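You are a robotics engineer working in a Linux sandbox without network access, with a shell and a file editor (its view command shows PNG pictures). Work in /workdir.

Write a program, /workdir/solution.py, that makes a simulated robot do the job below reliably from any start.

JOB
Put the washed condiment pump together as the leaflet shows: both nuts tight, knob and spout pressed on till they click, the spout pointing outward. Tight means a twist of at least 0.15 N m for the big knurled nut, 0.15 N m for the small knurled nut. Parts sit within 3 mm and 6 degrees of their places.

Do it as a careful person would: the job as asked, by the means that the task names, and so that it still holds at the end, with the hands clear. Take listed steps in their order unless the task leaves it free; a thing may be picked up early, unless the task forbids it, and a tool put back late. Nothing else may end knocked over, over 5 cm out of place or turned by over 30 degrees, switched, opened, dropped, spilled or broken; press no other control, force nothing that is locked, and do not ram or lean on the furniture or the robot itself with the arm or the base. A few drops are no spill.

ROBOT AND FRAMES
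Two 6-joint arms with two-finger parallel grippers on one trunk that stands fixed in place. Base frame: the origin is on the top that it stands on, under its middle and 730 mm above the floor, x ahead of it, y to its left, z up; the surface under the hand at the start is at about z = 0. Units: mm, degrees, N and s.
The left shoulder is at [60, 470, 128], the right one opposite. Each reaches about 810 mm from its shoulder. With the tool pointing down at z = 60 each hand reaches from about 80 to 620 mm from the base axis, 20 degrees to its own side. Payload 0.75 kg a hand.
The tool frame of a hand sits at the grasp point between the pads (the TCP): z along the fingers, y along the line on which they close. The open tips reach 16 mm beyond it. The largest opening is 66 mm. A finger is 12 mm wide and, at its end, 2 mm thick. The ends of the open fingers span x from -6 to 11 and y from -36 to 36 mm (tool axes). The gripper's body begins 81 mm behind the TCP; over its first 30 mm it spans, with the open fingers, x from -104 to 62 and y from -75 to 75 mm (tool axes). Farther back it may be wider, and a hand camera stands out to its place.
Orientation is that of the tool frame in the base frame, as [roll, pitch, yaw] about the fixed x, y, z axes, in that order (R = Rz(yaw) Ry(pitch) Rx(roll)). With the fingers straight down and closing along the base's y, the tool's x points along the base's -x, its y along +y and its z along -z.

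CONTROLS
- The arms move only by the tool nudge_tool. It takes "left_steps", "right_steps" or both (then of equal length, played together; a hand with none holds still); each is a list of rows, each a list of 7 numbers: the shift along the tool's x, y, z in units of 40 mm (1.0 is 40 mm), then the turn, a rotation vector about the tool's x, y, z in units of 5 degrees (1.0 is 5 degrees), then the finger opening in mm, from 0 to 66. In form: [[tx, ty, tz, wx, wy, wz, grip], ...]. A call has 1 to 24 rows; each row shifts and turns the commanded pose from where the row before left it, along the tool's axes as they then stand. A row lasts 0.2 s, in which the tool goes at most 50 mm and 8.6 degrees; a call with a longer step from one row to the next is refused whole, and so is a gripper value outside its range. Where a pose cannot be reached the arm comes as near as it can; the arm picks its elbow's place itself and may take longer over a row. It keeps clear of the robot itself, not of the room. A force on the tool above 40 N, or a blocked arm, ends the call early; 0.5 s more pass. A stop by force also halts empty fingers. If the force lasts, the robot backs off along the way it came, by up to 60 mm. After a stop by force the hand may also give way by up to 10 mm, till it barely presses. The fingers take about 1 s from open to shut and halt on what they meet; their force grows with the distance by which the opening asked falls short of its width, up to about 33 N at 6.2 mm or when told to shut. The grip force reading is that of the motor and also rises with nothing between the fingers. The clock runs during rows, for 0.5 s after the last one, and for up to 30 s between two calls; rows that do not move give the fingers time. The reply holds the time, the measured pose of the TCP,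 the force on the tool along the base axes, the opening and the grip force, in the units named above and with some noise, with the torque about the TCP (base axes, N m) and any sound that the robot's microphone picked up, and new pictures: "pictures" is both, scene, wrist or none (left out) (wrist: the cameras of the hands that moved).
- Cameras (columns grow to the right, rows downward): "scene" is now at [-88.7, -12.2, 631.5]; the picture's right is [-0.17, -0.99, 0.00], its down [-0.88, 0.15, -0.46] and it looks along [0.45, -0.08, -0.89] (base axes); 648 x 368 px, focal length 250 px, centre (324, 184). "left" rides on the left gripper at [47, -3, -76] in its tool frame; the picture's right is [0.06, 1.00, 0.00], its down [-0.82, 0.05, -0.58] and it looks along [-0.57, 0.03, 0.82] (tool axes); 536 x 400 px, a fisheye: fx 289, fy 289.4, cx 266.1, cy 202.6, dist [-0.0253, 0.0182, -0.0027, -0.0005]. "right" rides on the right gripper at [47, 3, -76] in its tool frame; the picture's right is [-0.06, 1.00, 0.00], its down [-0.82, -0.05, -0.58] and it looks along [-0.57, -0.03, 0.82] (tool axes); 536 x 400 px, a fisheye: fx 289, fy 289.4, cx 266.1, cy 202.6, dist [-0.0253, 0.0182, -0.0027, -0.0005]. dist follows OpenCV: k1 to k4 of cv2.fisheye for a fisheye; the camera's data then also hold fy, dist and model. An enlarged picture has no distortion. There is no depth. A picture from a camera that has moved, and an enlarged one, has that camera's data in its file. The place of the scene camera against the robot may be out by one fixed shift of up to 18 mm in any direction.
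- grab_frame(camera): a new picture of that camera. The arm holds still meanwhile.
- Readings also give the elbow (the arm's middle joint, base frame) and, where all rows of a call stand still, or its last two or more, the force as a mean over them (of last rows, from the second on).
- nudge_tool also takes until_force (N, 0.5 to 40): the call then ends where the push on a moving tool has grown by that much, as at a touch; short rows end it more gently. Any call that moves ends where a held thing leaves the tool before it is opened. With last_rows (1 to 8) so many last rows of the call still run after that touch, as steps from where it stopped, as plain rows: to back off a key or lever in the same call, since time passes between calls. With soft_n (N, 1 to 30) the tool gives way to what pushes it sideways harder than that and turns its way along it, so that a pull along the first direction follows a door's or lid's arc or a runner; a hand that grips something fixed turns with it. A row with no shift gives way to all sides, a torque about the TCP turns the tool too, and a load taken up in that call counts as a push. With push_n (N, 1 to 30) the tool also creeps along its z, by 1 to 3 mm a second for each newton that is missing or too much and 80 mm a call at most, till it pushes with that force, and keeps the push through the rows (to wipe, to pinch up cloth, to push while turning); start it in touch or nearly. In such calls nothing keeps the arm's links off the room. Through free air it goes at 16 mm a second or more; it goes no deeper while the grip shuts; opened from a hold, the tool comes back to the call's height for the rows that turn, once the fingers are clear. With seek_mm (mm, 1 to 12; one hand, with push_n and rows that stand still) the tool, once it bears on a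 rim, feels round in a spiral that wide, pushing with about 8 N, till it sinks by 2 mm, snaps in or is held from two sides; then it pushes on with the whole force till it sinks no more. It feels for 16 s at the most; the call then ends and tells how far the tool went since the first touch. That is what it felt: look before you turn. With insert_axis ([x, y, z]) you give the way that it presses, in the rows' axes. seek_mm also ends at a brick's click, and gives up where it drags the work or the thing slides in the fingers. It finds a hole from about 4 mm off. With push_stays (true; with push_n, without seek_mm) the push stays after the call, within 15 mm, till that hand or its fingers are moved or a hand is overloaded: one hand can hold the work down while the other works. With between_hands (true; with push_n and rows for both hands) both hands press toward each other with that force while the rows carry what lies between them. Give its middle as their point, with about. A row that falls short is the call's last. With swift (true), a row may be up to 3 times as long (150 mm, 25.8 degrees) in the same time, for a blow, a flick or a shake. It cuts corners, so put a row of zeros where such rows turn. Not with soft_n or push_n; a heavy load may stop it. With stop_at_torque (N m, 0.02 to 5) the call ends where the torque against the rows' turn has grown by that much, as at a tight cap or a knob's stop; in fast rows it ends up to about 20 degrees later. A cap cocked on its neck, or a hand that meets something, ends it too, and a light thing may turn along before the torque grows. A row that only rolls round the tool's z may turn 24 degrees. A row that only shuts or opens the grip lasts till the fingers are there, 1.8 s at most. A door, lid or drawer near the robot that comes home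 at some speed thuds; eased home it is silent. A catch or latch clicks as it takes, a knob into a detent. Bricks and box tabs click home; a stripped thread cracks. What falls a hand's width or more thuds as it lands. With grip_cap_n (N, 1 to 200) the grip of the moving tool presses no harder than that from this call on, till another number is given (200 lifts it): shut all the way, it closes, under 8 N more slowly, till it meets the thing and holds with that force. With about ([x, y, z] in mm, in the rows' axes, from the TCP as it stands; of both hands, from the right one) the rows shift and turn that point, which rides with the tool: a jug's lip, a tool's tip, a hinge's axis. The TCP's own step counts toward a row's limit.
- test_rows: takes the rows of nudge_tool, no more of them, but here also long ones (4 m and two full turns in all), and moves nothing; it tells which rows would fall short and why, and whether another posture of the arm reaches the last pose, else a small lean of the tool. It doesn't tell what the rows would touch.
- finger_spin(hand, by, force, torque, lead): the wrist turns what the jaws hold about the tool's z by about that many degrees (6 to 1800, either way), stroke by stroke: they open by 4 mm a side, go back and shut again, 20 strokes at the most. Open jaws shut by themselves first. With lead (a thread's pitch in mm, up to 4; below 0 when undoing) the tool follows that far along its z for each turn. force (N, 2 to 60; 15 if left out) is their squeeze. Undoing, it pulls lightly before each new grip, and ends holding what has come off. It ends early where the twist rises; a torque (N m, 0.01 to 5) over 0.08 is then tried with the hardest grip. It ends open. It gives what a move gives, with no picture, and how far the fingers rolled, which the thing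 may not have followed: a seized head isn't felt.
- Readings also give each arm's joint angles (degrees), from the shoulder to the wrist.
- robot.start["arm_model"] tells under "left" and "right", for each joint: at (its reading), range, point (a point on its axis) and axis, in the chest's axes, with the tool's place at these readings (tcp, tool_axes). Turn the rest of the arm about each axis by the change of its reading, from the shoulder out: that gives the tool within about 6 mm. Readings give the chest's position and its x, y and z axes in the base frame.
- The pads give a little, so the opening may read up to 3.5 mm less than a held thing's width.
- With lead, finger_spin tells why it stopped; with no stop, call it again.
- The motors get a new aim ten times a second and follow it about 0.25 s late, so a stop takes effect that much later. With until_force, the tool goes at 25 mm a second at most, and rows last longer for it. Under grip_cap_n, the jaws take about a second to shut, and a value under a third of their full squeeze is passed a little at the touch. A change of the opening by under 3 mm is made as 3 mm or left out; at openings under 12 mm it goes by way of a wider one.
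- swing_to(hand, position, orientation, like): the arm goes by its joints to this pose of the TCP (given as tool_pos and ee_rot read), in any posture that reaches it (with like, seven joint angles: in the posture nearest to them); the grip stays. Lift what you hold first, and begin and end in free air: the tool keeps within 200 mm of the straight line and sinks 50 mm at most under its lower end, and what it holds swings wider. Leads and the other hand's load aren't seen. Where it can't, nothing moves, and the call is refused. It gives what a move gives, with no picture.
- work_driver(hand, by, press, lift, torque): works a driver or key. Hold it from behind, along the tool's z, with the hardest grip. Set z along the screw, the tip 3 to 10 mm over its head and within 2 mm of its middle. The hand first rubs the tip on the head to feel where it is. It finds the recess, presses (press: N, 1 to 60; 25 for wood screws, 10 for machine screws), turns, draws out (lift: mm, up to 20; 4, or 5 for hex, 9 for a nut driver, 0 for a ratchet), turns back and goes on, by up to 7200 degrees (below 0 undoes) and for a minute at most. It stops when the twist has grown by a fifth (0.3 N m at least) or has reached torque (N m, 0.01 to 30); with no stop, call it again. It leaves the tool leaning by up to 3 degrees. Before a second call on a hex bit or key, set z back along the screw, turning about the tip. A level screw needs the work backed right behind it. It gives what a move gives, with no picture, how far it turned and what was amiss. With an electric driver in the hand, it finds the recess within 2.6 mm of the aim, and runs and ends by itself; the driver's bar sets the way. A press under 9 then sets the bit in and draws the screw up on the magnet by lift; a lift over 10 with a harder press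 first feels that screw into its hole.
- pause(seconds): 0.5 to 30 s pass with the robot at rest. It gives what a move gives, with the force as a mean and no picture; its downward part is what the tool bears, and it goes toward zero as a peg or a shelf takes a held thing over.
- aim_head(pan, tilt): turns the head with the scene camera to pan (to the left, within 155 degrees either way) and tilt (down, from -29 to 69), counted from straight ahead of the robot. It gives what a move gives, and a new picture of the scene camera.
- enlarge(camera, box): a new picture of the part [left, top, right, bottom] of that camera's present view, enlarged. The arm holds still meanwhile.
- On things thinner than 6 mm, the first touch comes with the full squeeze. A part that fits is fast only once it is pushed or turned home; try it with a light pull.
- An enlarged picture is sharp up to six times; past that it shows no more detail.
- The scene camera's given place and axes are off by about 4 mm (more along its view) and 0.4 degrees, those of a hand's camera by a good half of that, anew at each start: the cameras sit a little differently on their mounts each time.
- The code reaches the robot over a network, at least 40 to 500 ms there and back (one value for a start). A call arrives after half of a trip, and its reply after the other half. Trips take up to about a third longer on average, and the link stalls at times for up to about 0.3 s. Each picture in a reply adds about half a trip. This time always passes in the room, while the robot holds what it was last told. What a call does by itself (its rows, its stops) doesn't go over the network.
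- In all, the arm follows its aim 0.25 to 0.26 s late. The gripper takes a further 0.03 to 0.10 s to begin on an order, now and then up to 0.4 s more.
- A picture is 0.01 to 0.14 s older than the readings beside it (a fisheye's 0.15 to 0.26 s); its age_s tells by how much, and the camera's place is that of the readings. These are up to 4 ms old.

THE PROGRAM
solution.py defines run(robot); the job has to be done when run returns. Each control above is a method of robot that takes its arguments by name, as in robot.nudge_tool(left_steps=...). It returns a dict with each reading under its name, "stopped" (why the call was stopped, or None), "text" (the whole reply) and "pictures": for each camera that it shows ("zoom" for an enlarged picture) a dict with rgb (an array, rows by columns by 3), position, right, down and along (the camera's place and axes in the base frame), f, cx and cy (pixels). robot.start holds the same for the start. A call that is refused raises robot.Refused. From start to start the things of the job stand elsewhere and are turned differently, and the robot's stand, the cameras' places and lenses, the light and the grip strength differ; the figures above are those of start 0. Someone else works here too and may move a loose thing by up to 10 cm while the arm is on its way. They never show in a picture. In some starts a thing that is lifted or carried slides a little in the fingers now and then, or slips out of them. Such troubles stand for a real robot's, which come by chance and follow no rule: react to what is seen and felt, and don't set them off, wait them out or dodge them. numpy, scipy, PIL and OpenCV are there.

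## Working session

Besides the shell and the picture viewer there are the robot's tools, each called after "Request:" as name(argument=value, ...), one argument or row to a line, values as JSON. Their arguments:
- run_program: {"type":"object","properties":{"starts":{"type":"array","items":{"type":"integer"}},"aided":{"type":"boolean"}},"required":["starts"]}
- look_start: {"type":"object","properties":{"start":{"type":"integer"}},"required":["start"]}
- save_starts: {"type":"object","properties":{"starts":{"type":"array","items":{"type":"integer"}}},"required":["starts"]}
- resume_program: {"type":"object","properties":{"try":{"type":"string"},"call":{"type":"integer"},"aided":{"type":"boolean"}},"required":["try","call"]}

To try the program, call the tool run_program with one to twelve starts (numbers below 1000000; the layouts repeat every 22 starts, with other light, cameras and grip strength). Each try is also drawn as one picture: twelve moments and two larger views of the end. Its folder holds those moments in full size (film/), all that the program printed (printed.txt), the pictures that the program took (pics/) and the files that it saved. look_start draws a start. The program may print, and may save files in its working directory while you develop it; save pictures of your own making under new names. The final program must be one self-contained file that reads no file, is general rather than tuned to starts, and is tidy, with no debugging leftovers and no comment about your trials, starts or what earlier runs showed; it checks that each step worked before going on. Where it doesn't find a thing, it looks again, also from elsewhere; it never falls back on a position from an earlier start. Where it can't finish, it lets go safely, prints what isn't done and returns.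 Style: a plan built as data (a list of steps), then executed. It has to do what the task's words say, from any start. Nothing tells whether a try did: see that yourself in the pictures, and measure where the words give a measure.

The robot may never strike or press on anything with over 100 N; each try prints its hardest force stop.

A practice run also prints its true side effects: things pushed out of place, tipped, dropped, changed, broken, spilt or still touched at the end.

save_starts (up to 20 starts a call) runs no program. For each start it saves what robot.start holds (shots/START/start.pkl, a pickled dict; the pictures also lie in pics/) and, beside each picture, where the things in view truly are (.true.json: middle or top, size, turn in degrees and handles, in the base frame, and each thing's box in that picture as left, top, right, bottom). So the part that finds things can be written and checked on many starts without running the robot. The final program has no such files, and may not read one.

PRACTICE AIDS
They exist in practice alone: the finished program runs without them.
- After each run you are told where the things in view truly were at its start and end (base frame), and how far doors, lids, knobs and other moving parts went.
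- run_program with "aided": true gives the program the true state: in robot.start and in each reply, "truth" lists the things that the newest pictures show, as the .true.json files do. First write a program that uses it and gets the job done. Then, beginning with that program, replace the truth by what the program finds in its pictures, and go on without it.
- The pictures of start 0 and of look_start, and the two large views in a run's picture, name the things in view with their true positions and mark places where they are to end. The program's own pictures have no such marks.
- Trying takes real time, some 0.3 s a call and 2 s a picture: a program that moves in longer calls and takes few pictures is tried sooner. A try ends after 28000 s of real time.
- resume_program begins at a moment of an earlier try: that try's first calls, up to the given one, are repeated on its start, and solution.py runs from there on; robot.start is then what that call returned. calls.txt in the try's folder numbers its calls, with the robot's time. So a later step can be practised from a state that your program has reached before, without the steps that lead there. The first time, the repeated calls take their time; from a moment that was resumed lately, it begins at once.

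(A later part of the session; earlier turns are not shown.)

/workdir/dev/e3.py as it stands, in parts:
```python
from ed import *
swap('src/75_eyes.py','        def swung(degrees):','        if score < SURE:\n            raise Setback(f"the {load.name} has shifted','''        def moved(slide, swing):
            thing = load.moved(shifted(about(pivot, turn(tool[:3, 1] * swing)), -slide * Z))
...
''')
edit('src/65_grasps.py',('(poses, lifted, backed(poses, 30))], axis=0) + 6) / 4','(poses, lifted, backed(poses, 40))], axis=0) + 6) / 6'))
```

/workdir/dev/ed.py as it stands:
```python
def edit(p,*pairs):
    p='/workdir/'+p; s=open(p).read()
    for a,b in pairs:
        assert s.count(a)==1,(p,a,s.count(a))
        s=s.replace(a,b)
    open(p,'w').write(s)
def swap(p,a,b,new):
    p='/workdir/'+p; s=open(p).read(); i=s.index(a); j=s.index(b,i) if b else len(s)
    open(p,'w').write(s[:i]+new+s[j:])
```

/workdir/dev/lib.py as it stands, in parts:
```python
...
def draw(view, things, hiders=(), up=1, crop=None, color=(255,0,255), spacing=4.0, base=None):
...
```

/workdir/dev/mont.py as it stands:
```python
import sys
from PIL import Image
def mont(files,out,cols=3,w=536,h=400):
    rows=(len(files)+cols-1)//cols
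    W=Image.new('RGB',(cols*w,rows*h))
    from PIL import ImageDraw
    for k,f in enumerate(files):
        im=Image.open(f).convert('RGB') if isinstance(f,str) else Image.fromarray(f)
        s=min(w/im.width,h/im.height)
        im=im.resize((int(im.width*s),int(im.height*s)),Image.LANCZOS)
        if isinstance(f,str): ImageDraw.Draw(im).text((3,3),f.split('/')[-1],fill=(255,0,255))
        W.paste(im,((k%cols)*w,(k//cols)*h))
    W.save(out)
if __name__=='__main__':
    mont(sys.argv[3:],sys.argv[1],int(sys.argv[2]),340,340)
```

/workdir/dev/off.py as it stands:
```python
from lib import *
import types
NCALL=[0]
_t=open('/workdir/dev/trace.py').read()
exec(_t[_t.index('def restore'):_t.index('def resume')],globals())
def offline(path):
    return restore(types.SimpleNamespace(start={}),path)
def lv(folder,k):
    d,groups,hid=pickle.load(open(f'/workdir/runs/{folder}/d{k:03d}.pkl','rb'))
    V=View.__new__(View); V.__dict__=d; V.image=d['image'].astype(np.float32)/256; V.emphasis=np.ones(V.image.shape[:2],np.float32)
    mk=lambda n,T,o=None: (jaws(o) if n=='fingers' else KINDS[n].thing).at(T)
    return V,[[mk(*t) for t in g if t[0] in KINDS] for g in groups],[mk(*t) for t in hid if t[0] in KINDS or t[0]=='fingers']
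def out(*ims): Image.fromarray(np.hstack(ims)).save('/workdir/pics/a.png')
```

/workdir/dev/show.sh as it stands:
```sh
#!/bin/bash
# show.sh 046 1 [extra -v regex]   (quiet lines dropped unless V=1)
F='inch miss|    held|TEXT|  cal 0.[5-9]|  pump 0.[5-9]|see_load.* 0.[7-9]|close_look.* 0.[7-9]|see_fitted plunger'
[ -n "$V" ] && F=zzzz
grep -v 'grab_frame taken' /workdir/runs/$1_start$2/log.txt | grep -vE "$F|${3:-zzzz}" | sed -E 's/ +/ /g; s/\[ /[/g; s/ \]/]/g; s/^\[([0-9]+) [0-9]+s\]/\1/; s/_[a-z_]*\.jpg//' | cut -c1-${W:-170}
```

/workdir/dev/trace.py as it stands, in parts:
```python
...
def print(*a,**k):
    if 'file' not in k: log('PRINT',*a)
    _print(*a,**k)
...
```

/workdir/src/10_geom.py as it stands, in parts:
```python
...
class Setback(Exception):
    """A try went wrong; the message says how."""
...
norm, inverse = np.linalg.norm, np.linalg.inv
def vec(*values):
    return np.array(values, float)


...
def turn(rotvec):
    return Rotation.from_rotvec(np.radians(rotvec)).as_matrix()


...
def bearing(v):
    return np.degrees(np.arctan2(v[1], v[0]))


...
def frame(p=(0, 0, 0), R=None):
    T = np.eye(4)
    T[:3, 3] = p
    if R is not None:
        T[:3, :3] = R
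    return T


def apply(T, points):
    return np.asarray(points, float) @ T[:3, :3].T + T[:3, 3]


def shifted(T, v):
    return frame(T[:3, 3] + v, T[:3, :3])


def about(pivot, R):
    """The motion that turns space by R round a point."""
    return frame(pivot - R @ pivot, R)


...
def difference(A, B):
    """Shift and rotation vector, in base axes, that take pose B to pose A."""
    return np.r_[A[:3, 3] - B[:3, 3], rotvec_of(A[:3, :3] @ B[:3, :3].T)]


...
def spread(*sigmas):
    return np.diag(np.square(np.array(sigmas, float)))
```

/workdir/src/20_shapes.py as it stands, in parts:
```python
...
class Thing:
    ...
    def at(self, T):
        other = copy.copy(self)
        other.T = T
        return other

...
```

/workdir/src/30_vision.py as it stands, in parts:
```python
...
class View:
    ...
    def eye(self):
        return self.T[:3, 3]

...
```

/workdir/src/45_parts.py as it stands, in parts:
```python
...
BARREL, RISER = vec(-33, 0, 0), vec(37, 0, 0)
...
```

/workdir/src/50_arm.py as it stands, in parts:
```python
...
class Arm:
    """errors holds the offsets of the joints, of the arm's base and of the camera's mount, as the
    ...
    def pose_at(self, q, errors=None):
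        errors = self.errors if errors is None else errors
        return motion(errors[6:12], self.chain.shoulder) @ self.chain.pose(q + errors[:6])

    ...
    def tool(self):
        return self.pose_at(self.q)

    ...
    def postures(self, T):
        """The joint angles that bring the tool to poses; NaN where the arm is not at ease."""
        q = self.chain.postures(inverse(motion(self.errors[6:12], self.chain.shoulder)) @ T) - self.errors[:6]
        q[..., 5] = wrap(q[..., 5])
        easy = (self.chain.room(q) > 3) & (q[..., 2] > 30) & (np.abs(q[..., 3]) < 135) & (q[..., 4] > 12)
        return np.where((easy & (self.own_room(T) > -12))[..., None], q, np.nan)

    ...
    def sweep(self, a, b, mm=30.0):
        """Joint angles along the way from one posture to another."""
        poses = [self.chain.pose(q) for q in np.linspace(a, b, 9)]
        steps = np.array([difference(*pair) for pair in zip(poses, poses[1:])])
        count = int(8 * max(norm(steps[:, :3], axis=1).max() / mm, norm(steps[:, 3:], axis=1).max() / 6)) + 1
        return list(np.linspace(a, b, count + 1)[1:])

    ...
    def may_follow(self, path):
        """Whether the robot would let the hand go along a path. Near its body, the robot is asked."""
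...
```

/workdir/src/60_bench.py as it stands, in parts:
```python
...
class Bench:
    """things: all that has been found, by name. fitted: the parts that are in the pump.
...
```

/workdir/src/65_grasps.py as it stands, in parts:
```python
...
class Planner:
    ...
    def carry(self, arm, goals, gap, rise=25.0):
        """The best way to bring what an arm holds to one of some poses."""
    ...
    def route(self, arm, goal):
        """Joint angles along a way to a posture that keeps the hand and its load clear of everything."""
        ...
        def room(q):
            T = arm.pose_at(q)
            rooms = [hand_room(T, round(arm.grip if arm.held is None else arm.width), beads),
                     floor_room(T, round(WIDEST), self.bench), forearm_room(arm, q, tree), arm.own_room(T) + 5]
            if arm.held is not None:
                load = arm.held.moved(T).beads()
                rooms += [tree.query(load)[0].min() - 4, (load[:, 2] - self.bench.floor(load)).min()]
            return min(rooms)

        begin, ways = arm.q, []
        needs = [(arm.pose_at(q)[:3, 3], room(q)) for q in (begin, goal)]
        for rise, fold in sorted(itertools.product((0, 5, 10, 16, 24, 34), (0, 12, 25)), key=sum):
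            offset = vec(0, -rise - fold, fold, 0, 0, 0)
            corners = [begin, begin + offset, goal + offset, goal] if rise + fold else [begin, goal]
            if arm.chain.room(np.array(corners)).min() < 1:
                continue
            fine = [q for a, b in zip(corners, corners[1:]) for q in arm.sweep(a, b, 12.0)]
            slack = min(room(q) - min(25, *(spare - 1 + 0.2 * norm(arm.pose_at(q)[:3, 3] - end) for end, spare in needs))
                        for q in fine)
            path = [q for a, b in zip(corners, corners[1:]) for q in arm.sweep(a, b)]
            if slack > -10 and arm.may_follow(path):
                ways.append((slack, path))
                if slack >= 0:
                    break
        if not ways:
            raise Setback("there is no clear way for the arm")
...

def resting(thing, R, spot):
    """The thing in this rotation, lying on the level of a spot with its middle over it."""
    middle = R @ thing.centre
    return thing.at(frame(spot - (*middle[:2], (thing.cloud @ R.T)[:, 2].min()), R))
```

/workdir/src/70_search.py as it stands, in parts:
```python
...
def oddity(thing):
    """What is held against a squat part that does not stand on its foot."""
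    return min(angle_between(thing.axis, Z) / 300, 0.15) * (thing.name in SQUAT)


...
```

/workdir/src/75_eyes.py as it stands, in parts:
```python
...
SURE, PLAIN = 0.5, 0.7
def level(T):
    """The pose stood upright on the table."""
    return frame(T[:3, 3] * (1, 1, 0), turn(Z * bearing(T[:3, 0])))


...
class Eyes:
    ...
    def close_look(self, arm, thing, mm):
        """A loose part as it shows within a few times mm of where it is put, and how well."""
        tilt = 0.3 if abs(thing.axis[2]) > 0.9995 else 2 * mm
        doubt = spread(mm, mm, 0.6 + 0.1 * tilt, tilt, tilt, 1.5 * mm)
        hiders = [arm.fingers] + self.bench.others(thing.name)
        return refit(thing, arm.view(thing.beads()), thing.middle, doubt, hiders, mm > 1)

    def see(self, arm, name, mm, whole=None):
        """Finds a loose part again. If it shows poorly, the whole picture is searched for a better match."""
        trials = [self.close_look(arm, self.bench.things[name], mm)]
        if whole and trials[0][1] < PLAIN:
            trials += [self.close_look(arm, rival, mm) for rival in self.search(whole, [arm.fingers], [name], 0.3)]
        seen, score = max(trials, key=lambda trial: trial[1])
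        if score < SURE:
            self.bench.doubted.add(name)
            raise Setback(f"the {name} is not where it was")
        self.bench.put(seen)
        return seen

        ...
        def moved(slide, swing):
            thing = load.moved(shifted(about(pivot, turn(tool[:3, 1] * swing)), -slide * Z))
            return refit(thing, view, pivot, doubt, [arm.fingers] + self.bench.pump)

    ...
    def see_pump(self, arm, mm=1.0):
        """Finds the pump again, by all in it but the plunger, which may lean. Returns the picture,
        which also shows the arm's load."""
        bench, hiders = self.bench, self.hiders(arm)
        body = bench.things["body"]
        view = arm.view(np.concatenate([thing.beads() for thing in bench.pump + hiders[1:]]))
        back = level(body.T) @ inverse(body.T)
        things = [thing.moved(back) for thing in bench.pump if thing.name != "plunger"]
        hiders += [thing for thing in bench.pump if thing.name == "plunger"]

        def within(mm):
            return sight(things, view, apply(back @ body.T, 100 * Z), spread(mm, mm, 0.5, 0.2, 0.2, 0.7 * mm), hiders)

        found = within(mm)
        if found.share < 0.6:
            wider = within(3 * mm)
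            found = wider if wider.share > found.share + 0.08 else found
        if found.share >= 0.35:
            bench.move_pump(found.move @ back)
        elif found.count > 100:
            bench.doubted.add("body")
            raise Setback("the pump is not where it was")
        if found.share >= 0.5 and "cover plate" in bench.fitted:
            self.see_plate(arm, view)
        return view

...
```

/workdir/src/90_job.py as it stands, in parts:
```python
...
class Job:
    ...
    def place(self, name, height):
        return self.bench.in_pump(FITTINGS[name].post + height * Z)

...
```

View /workdir/pics/a.png

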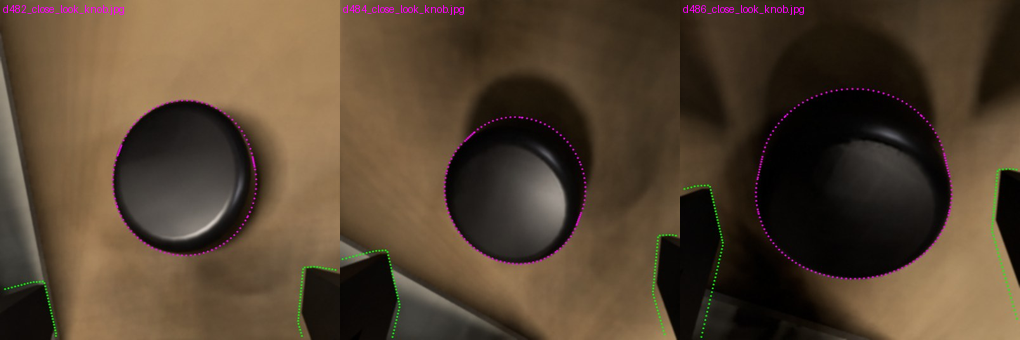

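```bash
cd /workdir; cat src/70_search.py; V=1 W=900 dev/show.sh 048 12 | grep -E "knob" | grep -vE "see_load" | head -20 | sed -E 's/.*(knob \[[^;]*;).*/\1/'
```

```text
# ---------------------------------------------------------------------------
# Finding things whose places are not known.
# ---------------------------------------------------------------------------

WORK_AREA = Slab(np.array(oblong(700, 960)) + (350, -150), -1, 0)
SQUAT = ("knob", "big nut", "small nut", "first collar", "second collar")
Candidate = namedtuple("Candidate", "evidence score thing")


def oddity(thing):
    """What is held against a squat part that does not stand on its foot."""
    return min(angle_between(thing.axis, Z) / 300, 0.15) * (thing.name in SQUAT)


def widened(mask, pixels):
    return cv2.distanceTransform((~mask).astype(np.uint8), cv2.DIST_L2, 5) <= pixels


def opened(mask, pixels):
    """What is left of a mask where discs of this radius fit into it."""
    return widened(~widened(~mask, pixels), pixels)


def expanses(mask, pixels):
    """The pieces of a mask that are larger than a square of this side."""
    labels = ndimage.label(mask)[0]
    return mask & (np.bincount(labels.ravel()) > pixels ** 2)[labels]


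def paint(view, things, grow=0):
    """The mask of the things in a view."""
    mask = np.zeros(view.image.shape[:2], np.uint8)
    for thing in things:
        for shape in thing.shapes:
            points = apply(thing.T, shape.beads())
            pixels = view.project(points[(points - view.eye) @ view.T[:3, 2] > 5])
            if len(pixels) > 2:
                cv2.fillConvexPoly(mask, cv2.convexHull(np.round(pixels).astype(np.int32)), 1)
    return widened(mask > 0, grow) if grow else mask > 0


def tones(view, table):
    """Masks of the colours, which are judged against that of the table."""
    logs = np.log(np.maximum(view.image, 0) + 6)
    red, green, blue = np.moveaxis(logs - np.median(logs[table], axis=0), 2, 0)
    warm, cool, light = red - green, blue - green, (red + green + blue) / 3
    return {"red": (warm > 0.4) & (light > -1.1),
            "yellow": (cool < -0.35) & (warm < 0.15) & (light > -0.9),
            "blue": (warm < -0.38) & (cool > 0.3),
            "white": (cool > 0.1) & (warm > -0.33) & (light > -0.05),
            "black": (light < -0.5) & (cool > 0.03) & (warm > -0.4),
            "table": (warm > -0.08) & (warm < 0.3) & (cool < 0.1) & (cool > -0.45) & (light > -1.3) & (light < 0.3)}


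class Search:
    """Looks through one view. It tries each kind of thing, in each way that it may lie, at the places
    where the view shows its colour, or edges that nothing known accounts for."""

    def __init__(self, view, bench, hiders):
        self.view, self.bench, self.hiders = view, bench, list(hiders)
        width, height = view.size.astype(int)
        pixels = np.dstack(np.meshgrid(np.arange(0, width, 2), np.arange(0, height, 2)))
        ground = view.on_level(pixels.reshape(-1, 2), 0).reshape(*pixels.shape[:2], 3)
        area = WORK_AREA.covers(ground)
        self.area = cv2.resize(area.astype(np.uint8), (width, height)) > 0
        self.scale = view.scale(np.median(ground[area], axis=0))
        self.area &= ~paint(view, hiders, self.px(4))
        bare = self.area & ~paint(view, bench.others())
        self.tones = tones(view, bare if bare.any() else self.area)
        self.plain = self.tones["table"] | self.tones["blue"] | expanses(self.tones["white"], self.px(80))
        kinds = np.argmax([self.tones[tone] for tone in ("table", "blue", "red", "yellow")] + [~self.plain], axis=0)
        borders = cv2.morphologyEx(kinds.astype(np.uint8), cv2.MORPH_GRADIENT, np.ones((5, 5), np.uint8)) > 0
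        view.emphasis, view.fields = np.where(borders, 1, 0.5).astype(np.float32), {}
        view.field(1.5)
        self.edges = view.fields[0]

    def px(self, mm):
        return max(1, round(mm * self.scale))

    def explain(self):
        """Takes the edges of all known things out of the view's edge field."""
        known = self.bench.others()
        taken = np.zeros(self.area.shape, np.uint8)
        for pixel in np.round(self.view.outline(known, self.hiders, 2.0)[1]).astype(int):
            cv2.circle(taken, pixel.tolist(), self.px(1.6), 1, -1)
        self.view.fields = {0: self.edges * (1 - taken[..., None])}
        plain = self.plain | paint(self.view, self.bench.others(*BOARDS), self.px(2))
        self.odd = self.area & ~plain
        self.enclosed = self.odd & ~opened(~(plain & self.area), self.px(60))

    def share(self, mask, pixels):
        """Which of the places in the picture lie on a mask."""
        return self.view.sample(pixels, mask.view(np.uint8)) > 0

    def peaks(self, image, mm, least):
        """Where a picture, blurred by so much, is highest all round."""
        shrink = max(1, self.px(mm) // 3)
        image = cv2.resize(image.astype(np.float32), None, None, 1 / shrink, 1 / shrink, cv2.INTER_AREA)
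        image = cv2.GaussianBlur(image, (0, 0), self.px(mm) / shrink, borderType=cv2.BORDER_CONSTANT)
        rows, columns = np.nonzero((image > least) & (image == ndimage.maximum_filter(image, 7)))
        spots = []
        for spot in np.c_[columns, rows][np.argsort(-image[rows, columns])] * shrink + shrink // 2:
            if all(norm(spot - other) > self.px(2.5 * mm) for other in spots):
                spots.append(spot)
        return spots

    def spots(self, kind):
        radius, tone = kind.thing.radius, kind.tone
        if kind.thing.name not in PARTS:
            return self.peaks(self.tones[tone], 0.25 * radius, 0.5)
        odd = self.enclosed
        spots = self.peaks(odd & self.tones[tone] if tone else odd, max(3, radius / 5), 0.3 if radius > 70 else 0.12)
        ring = circle(1, 0.2)[0][:, :2] * self.px(radius + 15)
        return [spot for spot in spots if self.share(odd, spot + ring).mean() < 0.6]

    def grounded(self, thing):
        """The thing moved along its line of sight till it rests on the table, a board or a rail."""
        ray = unit(thing.middle - self.view.eye)
        for height in (0, BOARD_TOP, RAIL_TOP):
            thing = thing.at(shifted(thing.T, ray * (height - thing.beads()[:, 2].min()) / ray[2]))
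            beads = thing.beads()
            if (beads[:, 2] > self.bench.floor(beads, -1.5, rails=True) - 3.5).all():
                break
        return thing

    def slid(self, thing, shift):
        """The thing moved on its level, so that it shifts by so much in the picture."""
        goal = self.view.on_level(self.view.project(thing.middle) + shift, thing.middle[2])[0]
        return thing.at(shifted(thing.T, goal - thing.middle))

    def guesses(self, kind, spot):
        """The best few ways to lay a thing's outline near a spot in the picture, roughly."""
        view, guesses = self.view, []
        for R in kind.rests + kind.leaning * self.bench.uneven(view.on_level(spot, 10)[0], kind.thing.radius + 8):
            thing = resting(kind.thing, R, 0 * Z)
            thing = thing.at(shifted(thing.T, view.on_level(spot, thing.middle[2])[0] * (1, 1, 0)))
            scale = view.scale(thing.middle)
            _, pixels, normals = view.outline([thing], (), np.clip(thing.radius / 10, 3, 12) * scale)
            if len(pixels) >= 8:
                reach = 6 + thing.radius * (0.9 if thing.name == "plunger" else 0.5)
                scores, shifts = view.slide(pixels, normals, reach * scale, max(1.5, round(2 * self.scale)))
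                best = np.unravel_index(np.argmax(scores), scores.shape)
                guesses.append((scores[best] - oddity(thing), self.slid(thing, shifts[best])))
        return sorted(guesses, key=lambda guess: -guess[0])[:3]

    def refined(self, thing):
        hiders = self.hiders + self.bench.others(*BOARDS)
        tilt = 0.05 if thing.name not in PARTS[2:] or abs(thing.axis[2]) > 0.9999 else 5
        for reaches in ((4, 3, 2), (2, 1.5)):
            thing = self.grounded(thing) if thing.name in PARTS else thing
            thing = self.slid(thing, self.view.best_shift([thing], self.px(2), hiders)[0])
            doubt = spread(3, 3, 0.05, tilt, tilt, 5)
            thing = thing.moved(fit([thing], self.view, thing.middle, doubt, None, hiders, reaches).move)
        if thing.name in PARTS:
            thing = self.grounded(thing)
            depth = np.r_[unit(thing.middle - self.view.eye), 0 * Z] * self.bench.uneven(thing.middle, thing.radius + 8)
            thing.doubt = spread(1, 1, 2 * (tilt > 1), 1.5 * tilt, 1.5 * tilt, 3) + 25 * np.outer(depth, depth)
        return thing

    def weigh(self, thing):
        """How well a thing shows where it is put: its score, and that summed along its outline."""
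        view, tone = self.view, KINDS[thing.name].tone
        hiders = self.hiders + self.bench.others(*BOARDS)
        _, pixels, normals = view.outline([thing], hiders, 3.0)
        if thing.name in BOARDS and len(pixels):
            bare = np.any([self.share(self.plain, pixels + side * normals) for side in (-3, 3)], axis=0)
            pixels, normals = pixels[bare], normals[bare]
        in_area = WORK_AREA.covers(thing.T[:3, 3], 300 * (thing.name in LEAFLETS))
        if len(pixels) < 10 or not in_area or self.bench.collides(thing):
            return Candidate(0, 0, thing)
        score = (view.sample(pixels, view.field(1.5)) * doubled(normals)).sum(1).mean()
        middle = pixels.mean(0)
        if tone:
            inside = paint(view, [thing]) & ~paint(view, hiders)
            score *= min(1, 0.3 + 1.5 * self.tones[tone][inside].sum() / max(inside.sum(), 1))
        if thing.name in PARTS:
            rim = pixels[ConvexHull(pixels, qhull_options="QJ").vertices]
            score *= min(1, 1.2 - 0.7 * self.share(self.odd, rim + self.px(3) * unit(rim - middle)).mean())
        return Candidate((score - oddity(thing) - 0.15) * len(pixels), score, thing)

    def find(self, kinds, sure):
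        """Puts those things of these kinds that show on the bench, the plainest first, and returns them."""
        self.explain()
        trials, drawn, found = [], {}, []
        for kind in kinds:
            name, shapes = kind.thing.name, id(kind.thing.shapes)
            if shapes not in drawn:
                guesses = sorted((guess for spot in self.spots(kind) for guess in self.guesses(kind, spot)),
                                 key=lambda guess: -guess[0])
                drawn[shapes] = [self.refined(thing) for score, thing in guesses[:15] if score > 0.15]
                if name in BOARDS:
                    drawn[shapes] += [thing.at(thing.T @ frame(R=turn(180 * Z))) for thing in drawn[shapes]]
            trials += [thing.named(name) for thing in drawn[shapes]]
        while candidates := [candidate for candidate in map(self.weigh, trials) if candidate.score > sure]:
            best = max(candidates, key=lambda candidate: candidate.evidence).thing
            found.append(best)
            self.bench.things[best.name] = best
            self.explain()
            trials = [candidate.thing for candidate in candidates if candidate.thing.name != best.name]
        self.view.fields = {0: self.edges}
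        return found

    def clutter(self):
        """Points that fill the space where large unknown things may stand."""
        solid = ~opened(~expanses(opened(self.odd, self.px(5)), self.px(60)), self.px(6))
        corners = WORK_AREA.corners
        ground = np.array(list(itertools.product(*map(np.arange, corners.min(0)[:2], corners.max(0)[:2], (8, 8)), [0])))
        points = []
        for height in range(0, 80, 8):
            ground = ground[self.share(solid, self.view.project(ground + height * Z))] if len(ground) else ground
            points.append(ground + height * Z)
        return np.concatenate(points[1:])


def mosaic(link, scene):
    """The middle of the scene camera's picture, put together from nine enlarged ones."""
    width, height, rows, tiles = 162, 92, [], []
    for top in 40 + height * np.arange(3):
        rows.append([])
        for left in 110 + width * np.arange(3):
            box = [int(edge) for edge in (left, top, left + width, top + height)]
            tiles.append(link("enlarge", camera="scene", box=box)["pictures"]["zoom"])
            whole = scene["rgb"][top:top + height, left:left + width].astype(float)
            small = cv2.resize(tiles[-1]["rgb"], (width, height), interpolation=cv2.INTER_AREA)
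            fair = (whole.max(2) < 240) & (whole.min(2) > 30)
            gain = np.median(whole[fair] / np.maximum(small[fair], 1), axis=0) if fair.any() else 1
            rows[-1].append(np.clip(tiles[-1]["rgb"] * gain, 0, 255))
    return {**tiles[0], "rgb": np.vstack([np.hstack(row) for row in rows])}


def locate_camera(view):
    """Sets the scene camera's pose right by the robot's own stand."""
    trials = []
    for rise in (-12, -4, 4, 12):
        view.T = shifted(view.told, rise * Z)
        view.T = inverse(sight(STAND, view, view.eye, spread(10, 10, 6, 0.3, 0.3, 0.3), UPRIGHTS).move) @ view.T
        trials.append((view.agreement(STAND, UPRIGHTS), view.T))
    view.T = max(trials, key=lambda trial: trial[0])[1]
knob [565. -428. 16.] tilt 58 a0.63;
489 STEP 16 put the knob on the rod robot 946 s cpu 215 MB 437
489 PLAN knob direct right cost 5.0 open 53 tilt -30.0 [1. 21. 107. 25. 25. 166.] [41. -11. 114. -7. 47. 10.] [565. -428. 16.] [366. -223. 165.]
494 close_look knob 0.73 [-1.02 -2.73 -5.67 3.32 23.95 1.52] d482
494 PLAN knob direct right cost 2.6 open 53 tilt -10.0 [3. 23. 103. 6. 30. 160.] [38. 1. 96. 1. 73. -11.] [567. -431. 15.] [366. -223. 165.]
497 close_look knob 0.90 [-4.35 -1.31 -2.89 -6.13 18.39 -0.39] d483
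497 PLAN knob direct right cost 1.6 open 53 tilt -10.0 [1. 29. 88. 12. 53. -130.] [38. 1. 96. 1. 73. -11.] [567. -431. 14.] [366. -223. 165.]
502 close_look knob 0.73 [-5.23 -0.54 -1.02 -1.22 15.55 0.08] d484
502 PLAN knob direct right cost 1.1 open 53 tilt -10.0 [1. 40. 69. 8. 76. -124.] [38. 1. 96. 1. 73. -11.] [565. -431. 13.] [366. -223. 165.]
505 close_look knob 0.71 [0.08 0.02 -0.21 -0.61 0.2 -0.01] d485
508 close_look knob 0.66 [-0.35 0.19 -0.07 0.07 0.33 0.] d486
513 PRINT put the knob on the rod: there is no clear way for the arm
515 WITHDRAWN right knob
516 PRINT put the knob on the rod: there is no clear way for the arm
517 WITHDRAWN right knob
517 PRINT put the knob on the rod: there is no clear way for the arm
518 WITHDRAWN right knob
519 PRINT put the knob on the rod: there is no clear way for the arm
520 WITHDRAWN right knob
520 PRINT put the knob on the rod: there is no clear way for the arm
```

```bash
cd /workdir; cat > /tmp/e4.py <<'EOF'
import sys; sys.path.insert(0,'/workdir/dev')
from ed import *
swap('src/65_grasps.py','        begin, ways = arm.q, []','def resting(','''        def slack(q):
            """The room beyond what is wanted: 25 mm, but less near the ends if they are cramped."""
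            return room(q) - min(25, *(spare - 1 + 0.2 * norm(arm.pose_at(q)[:3, 3] - end) for end, spare in ends))

        begin, way, best = arm.q, None, -18
        ends = [(arm.pose_at(q)[:3, 3], room(q)) for q in (begin, goal)]
        for corners in detours(arm, begin, goal):
            legs = list(zip(corners, corners[1:]))
            slacks = (slack(q) for leg in legs for q in arm.sweep(*leg, 12.0))
            least = 0
            for value in slacks:
                least = min(least, value)
                if least <= best:
                    break
            path = [q for leg in legs for q in arm.sweep(*leg)]
            if least > best and arm.may_follow(path):
                way, best = path, least
            if best == 0:
                break
        if way is None:
            raise Setback("there is no clear way for the arm")
        return way


def detours(arm, begin, goal):
    """Chains of postures from one to another, the shortest first: the hand may first go straight up,
    and the arm may rise, fold, and keep the hand's slant or not."""
    lifted = arm.postures(shifted(arm.pose_at(begin), 45 * Z))
    yield [begin, goal]
    for rise, fold, lift, keep in sorted(itertools.product((0, 5, 10, 16, 24, 34), (0, 12, 25), (0, 8), (0, 1)), key=sum):
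        offset, first = vec(0, -rise - fold, fold, 0, keep * rise, 0), [begin, lifted] if lift else [begin]
        corners = first + [first[-1] + offset, goal + offset] * bool(rise + fold) + [goal]
        if len(corners) > 2 and rise >= keep and arm.chain.room(np.array(corners)).min() >= 1:
            yield corners


''')
edit('src/65_grasps.py',('for end, spare in ends))','for end, spare in needs))'),('        ends = [(arm.pose_at','        needs = [(arm.pose_at'),
('''            slacks = (slack(q) for leg in legs for q in arm.sweep(*leg, 12.0))
            least = 0
            for value in slacks:
                least = min(least, value)
''','''            least = 0
            for q in (q for leg in legs for q in arm.sweep(*leg, 12.0)):
                least = min(least, slack(q))
'''))
edit('src/75_eyes.py',('''        """Finds a loose part again. If it shows poorly, the whole picture is searched for a better match."""
        trials = [self.close_look(arm, self.bench.things[name], mm)]
        if whole and trials[0][1] < PLAIN:
''','''        """Finds a loose part again. If it shows poorly or lies oddly, the whole picture is searched
        for a better match."""
        trials = [self.close_look(arm, self.bench.things[name], mm)]
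        if whole and (trials[0][1] < PLAIN or oddity(trials[0][0]) > 0.02):
'''),
('''        seen, score = max(trials, key=lambda trial: trial[1])
        if score < SURE:
            self.bench.doubted.add(name)''','''        seen, score = max(trials, key=lambda trial: trial[1] - oddity(trial[0]) / 3)
        if score < SURE:
            self.bench.doubted.add(name)'''),
('''        def within(mm):
            return sight(things, view, apply(back @ body.T, 100 * Z), spread(mm, mm, 0.5, 0.2, 0.2, 0.7 * mm), hiders)

        found = within(mm)
        if found.share < 0.6:
            wider = within(3 * mm)
''','''        pivot = min(apply(level(body.T), [BARREL + 100 * Z, RISER + 100 * Z]), key=lambda post: norm(post - arm.tool[:3, 3]))

        def within(mm, yaw):
            spun = about(pivot, turn(Z * yaw))
            found = sight([thing.moved(spun) for thing in things], view, pivot, spread(mm, mm, 0.5, 0.2, 0.2, 0.7 * mm), hiders)
            return found._replace(move=found.move @ spun)

        found = within(mm, 0)
        if found.share < 0.58:
            wider = max((within(3 * mm, yaw) for yaw in range(-9, 10, 3)), key=lambda other: other.share)
'''),
('''        hiders += [thing for thing in bench.pump if thing.name == "plunger"]

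''','''        hiders += [thing for thing in bench.pump if thing.name == "plunger"]
'''))
EOF
python /tmp/e4.py; cd dev; cat > t44.py <<'EOF'
from off import *
J=offline('048_start12/state_r516.pkl'); a=J.arm; B=J.bench; Arm.may_follow=lambda s,p:True
ch=J.planner.carry(a,[J.place('knob',165)],4,28); T=shifted(ch.goal@ch.grasp,28*Z); goal=a.postures(T)
t=time.time(); p=J.planner.route(a,goal); print(time.time()-t,np.array([a.pose_at(q)[:3,3] for q in p]).round(0))
J=offline('048_start4/state_9.pkl'); a=J.arm;
t=time.time(); p=J.planner.route(a,vec(43,36,72,3,70,116)); print(time.time()-t,np.array([a.pose_at(q)[:3,3] for q in p]).round(0))
for k in (243,244,245,246,):
    V,g,hid=lv('048_start4',k); things=g[0]; body=things[0]
    things=[t.at(body.T@frame(85*Z)) if t.name=='cover plate' else t for t in things]
    B=Bench(); B.things={t.name:t for t in things}; B.fitted=list(B.things); E=Eyes(None,B)
    arm=types.SimpleNamespace(view=lambda *a:V,fingers=hid[0],held=None,tool=hid[0].T)
    _s=sight
    def sight(*a,**k):
        F=_s(*a,**k); print('%.2f'%F.share,end=' '); return F
    t=time.time(); E.see_pump(arm,1.5); sight=_s; print(k,difference(B.things['body'].T,body.T),'%.1f'%bearing(B.things['body'].T[:3,0]),difference(inverse(B.things['body'].T)@B.things['cover plate'].T,np.eye(4)),time.time()-t)
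EOF
python t44.py
```

```text
0.9172329902648926 [[ 550. -431.   73.]
 [ 530. -432.   91.]
 [ 509. -432.  107.]
 [ 486. -433.  122.]
 [ 463. -433.  134.]
 [ 451. -416.  145.]
 [ 438. -399.  155.]
 [ 424. -384.  164.]
 [ 410. -370.  173.]
 [ 394. -358.  181.]
 [ 378. -346.  189.]
 [ 362. -336.  195.]
 [ 345. -328.  201.]
 [ 329. -321.  206.]
 [ 312. -315.  211.]
 [ 295. -310.  215.]
 [ 278. -307.  218.]
 [ 262. -305.  220.]
 [ 283. -289.  225.]
 [ 304. -272.  228.]
 [ 325. -256.  229.]
 [ 346. -240.  227.]
 [ 366. -223.  223.]]
1.0493125915527344 [[ 161. -165.  170.]
 [ 161. -166.  192.]
 [ 159. -172.  220.]
 [ 157. -181.  246.]
 [ 174. -167.  243.]
 [ 192. -155.  240.]
 [ 211. -144.  235.]
 [ 231. -134.  229.]
 [ 252. -125.  223.]
 [ 274. -117.  215.]
 [ 296. -111.  206.]
 [ 319. -106.  197.]
 [ 343. -103.  186.]
 [ 367. -102.  174.]
 [ 391. -102.  162.]
 [ 415. -105.  149.]
 [ 438. -108.  135.]
 [ 438. -109.  112.]
 [ 437. -109.   90.]
 [ 436. -111.   67.]
 [ 433. -113.   45.]]
243 [ 0.96  0.68  0.1   0.31  0.18 -2.78] 90.2 [ 0. -0. 85. -0.  0. -0.] 1.7259879112243652
244 [ 0.95  0.73  0.14  0.35  0.38 -3.08] 89.7 [ 0.  0. 85.  0. -0. -0.] 1.6792547702789307
245 [ 0.93  0.4   0.16  0.21  0.38 -3.09] 89.2 [ 0. -0. 85.  0. -0.  0.] 1.6623954772949219
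246 [ 3.83  0.28 -0.03  0.17 -0.13 -5.69] 86.0 [-0.16 -0.1  85.   -0.    0.   -0.24] 0.24100613594055176
```

```bash
cd /workdir/dev; cat > t44.py <<'EOF'
from off import *
import lib
ims=[]
for k in (243,244,245,246,):
    V,g,hid=lv('048_start4',k); things=g[0]; body=things[0]
    things=[t.at(body.T@frame(85*Z)) if t.name=='cover plate' else t for t in things]
    B=Bench(); B.things={t.name:t for t in things}; B.fitted=list(B.things); E=Eyes(None,B)
    arm=types.SimpleNamespace(view=lambda *a:V,fingers=hid[0],held=None,tool=hid[0].T)
    _s=lib.sight
    def s2(*a,**k):
        F=_s(*a,**k); print('%.2f'%F.share,end=' '); return F
    lib.sight=s2
    t=time.time(); E.see_pump(arm,1.5); lib.sight=_s; print(k,difference(B.things['body'].T,body.T),'%.1f'%bearing(B.things['body'].T[:3,0]),difference(inverse(B.things['body'].T)@B.things['cover plate'].T,np.eye(4)),time.time()-t)
    ims.append(draw(V,B.pump,hid))
mont(ims,'/workdir/pics/a.png',2,500,500)
EOF
python t44.py
```

```text
0.43 0.35 0.63 0.63 0.64 0.56 0.38 0.38 0.85 243 [ 0.96  0.68  0.1   0.31  0.18 -2.78] 90.2 [ 0. -0. 85. -0.  0. -0.] 1.6582183837890625
0.39 0.33 0.68 0.68 0.68 0.38 0.37 0.30 0.73 244 [ 0.95  0.73  0.14  0.35  0.38 -3.08] 89.7 [ 0.  0. 85.  0. -0. -0.] 1.6429266929626465
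0.41 0.40 0.67 0.67 0.68 0.40 0.41 0.33 0.72 245 [ 0.93  0.4   0.16  0.21  0.38 -3.09] 89.2 [ 0. -0. 85.  0. -0.  0.] 1.7495055198669434
0.74 0.72 246 [ 3.83  0.28 -0.03  0.17 -0.13 -5.69] 86.0 [-0.16 -0.1  85.   -0.    0.   -0.24] 0.23610496520996094
```

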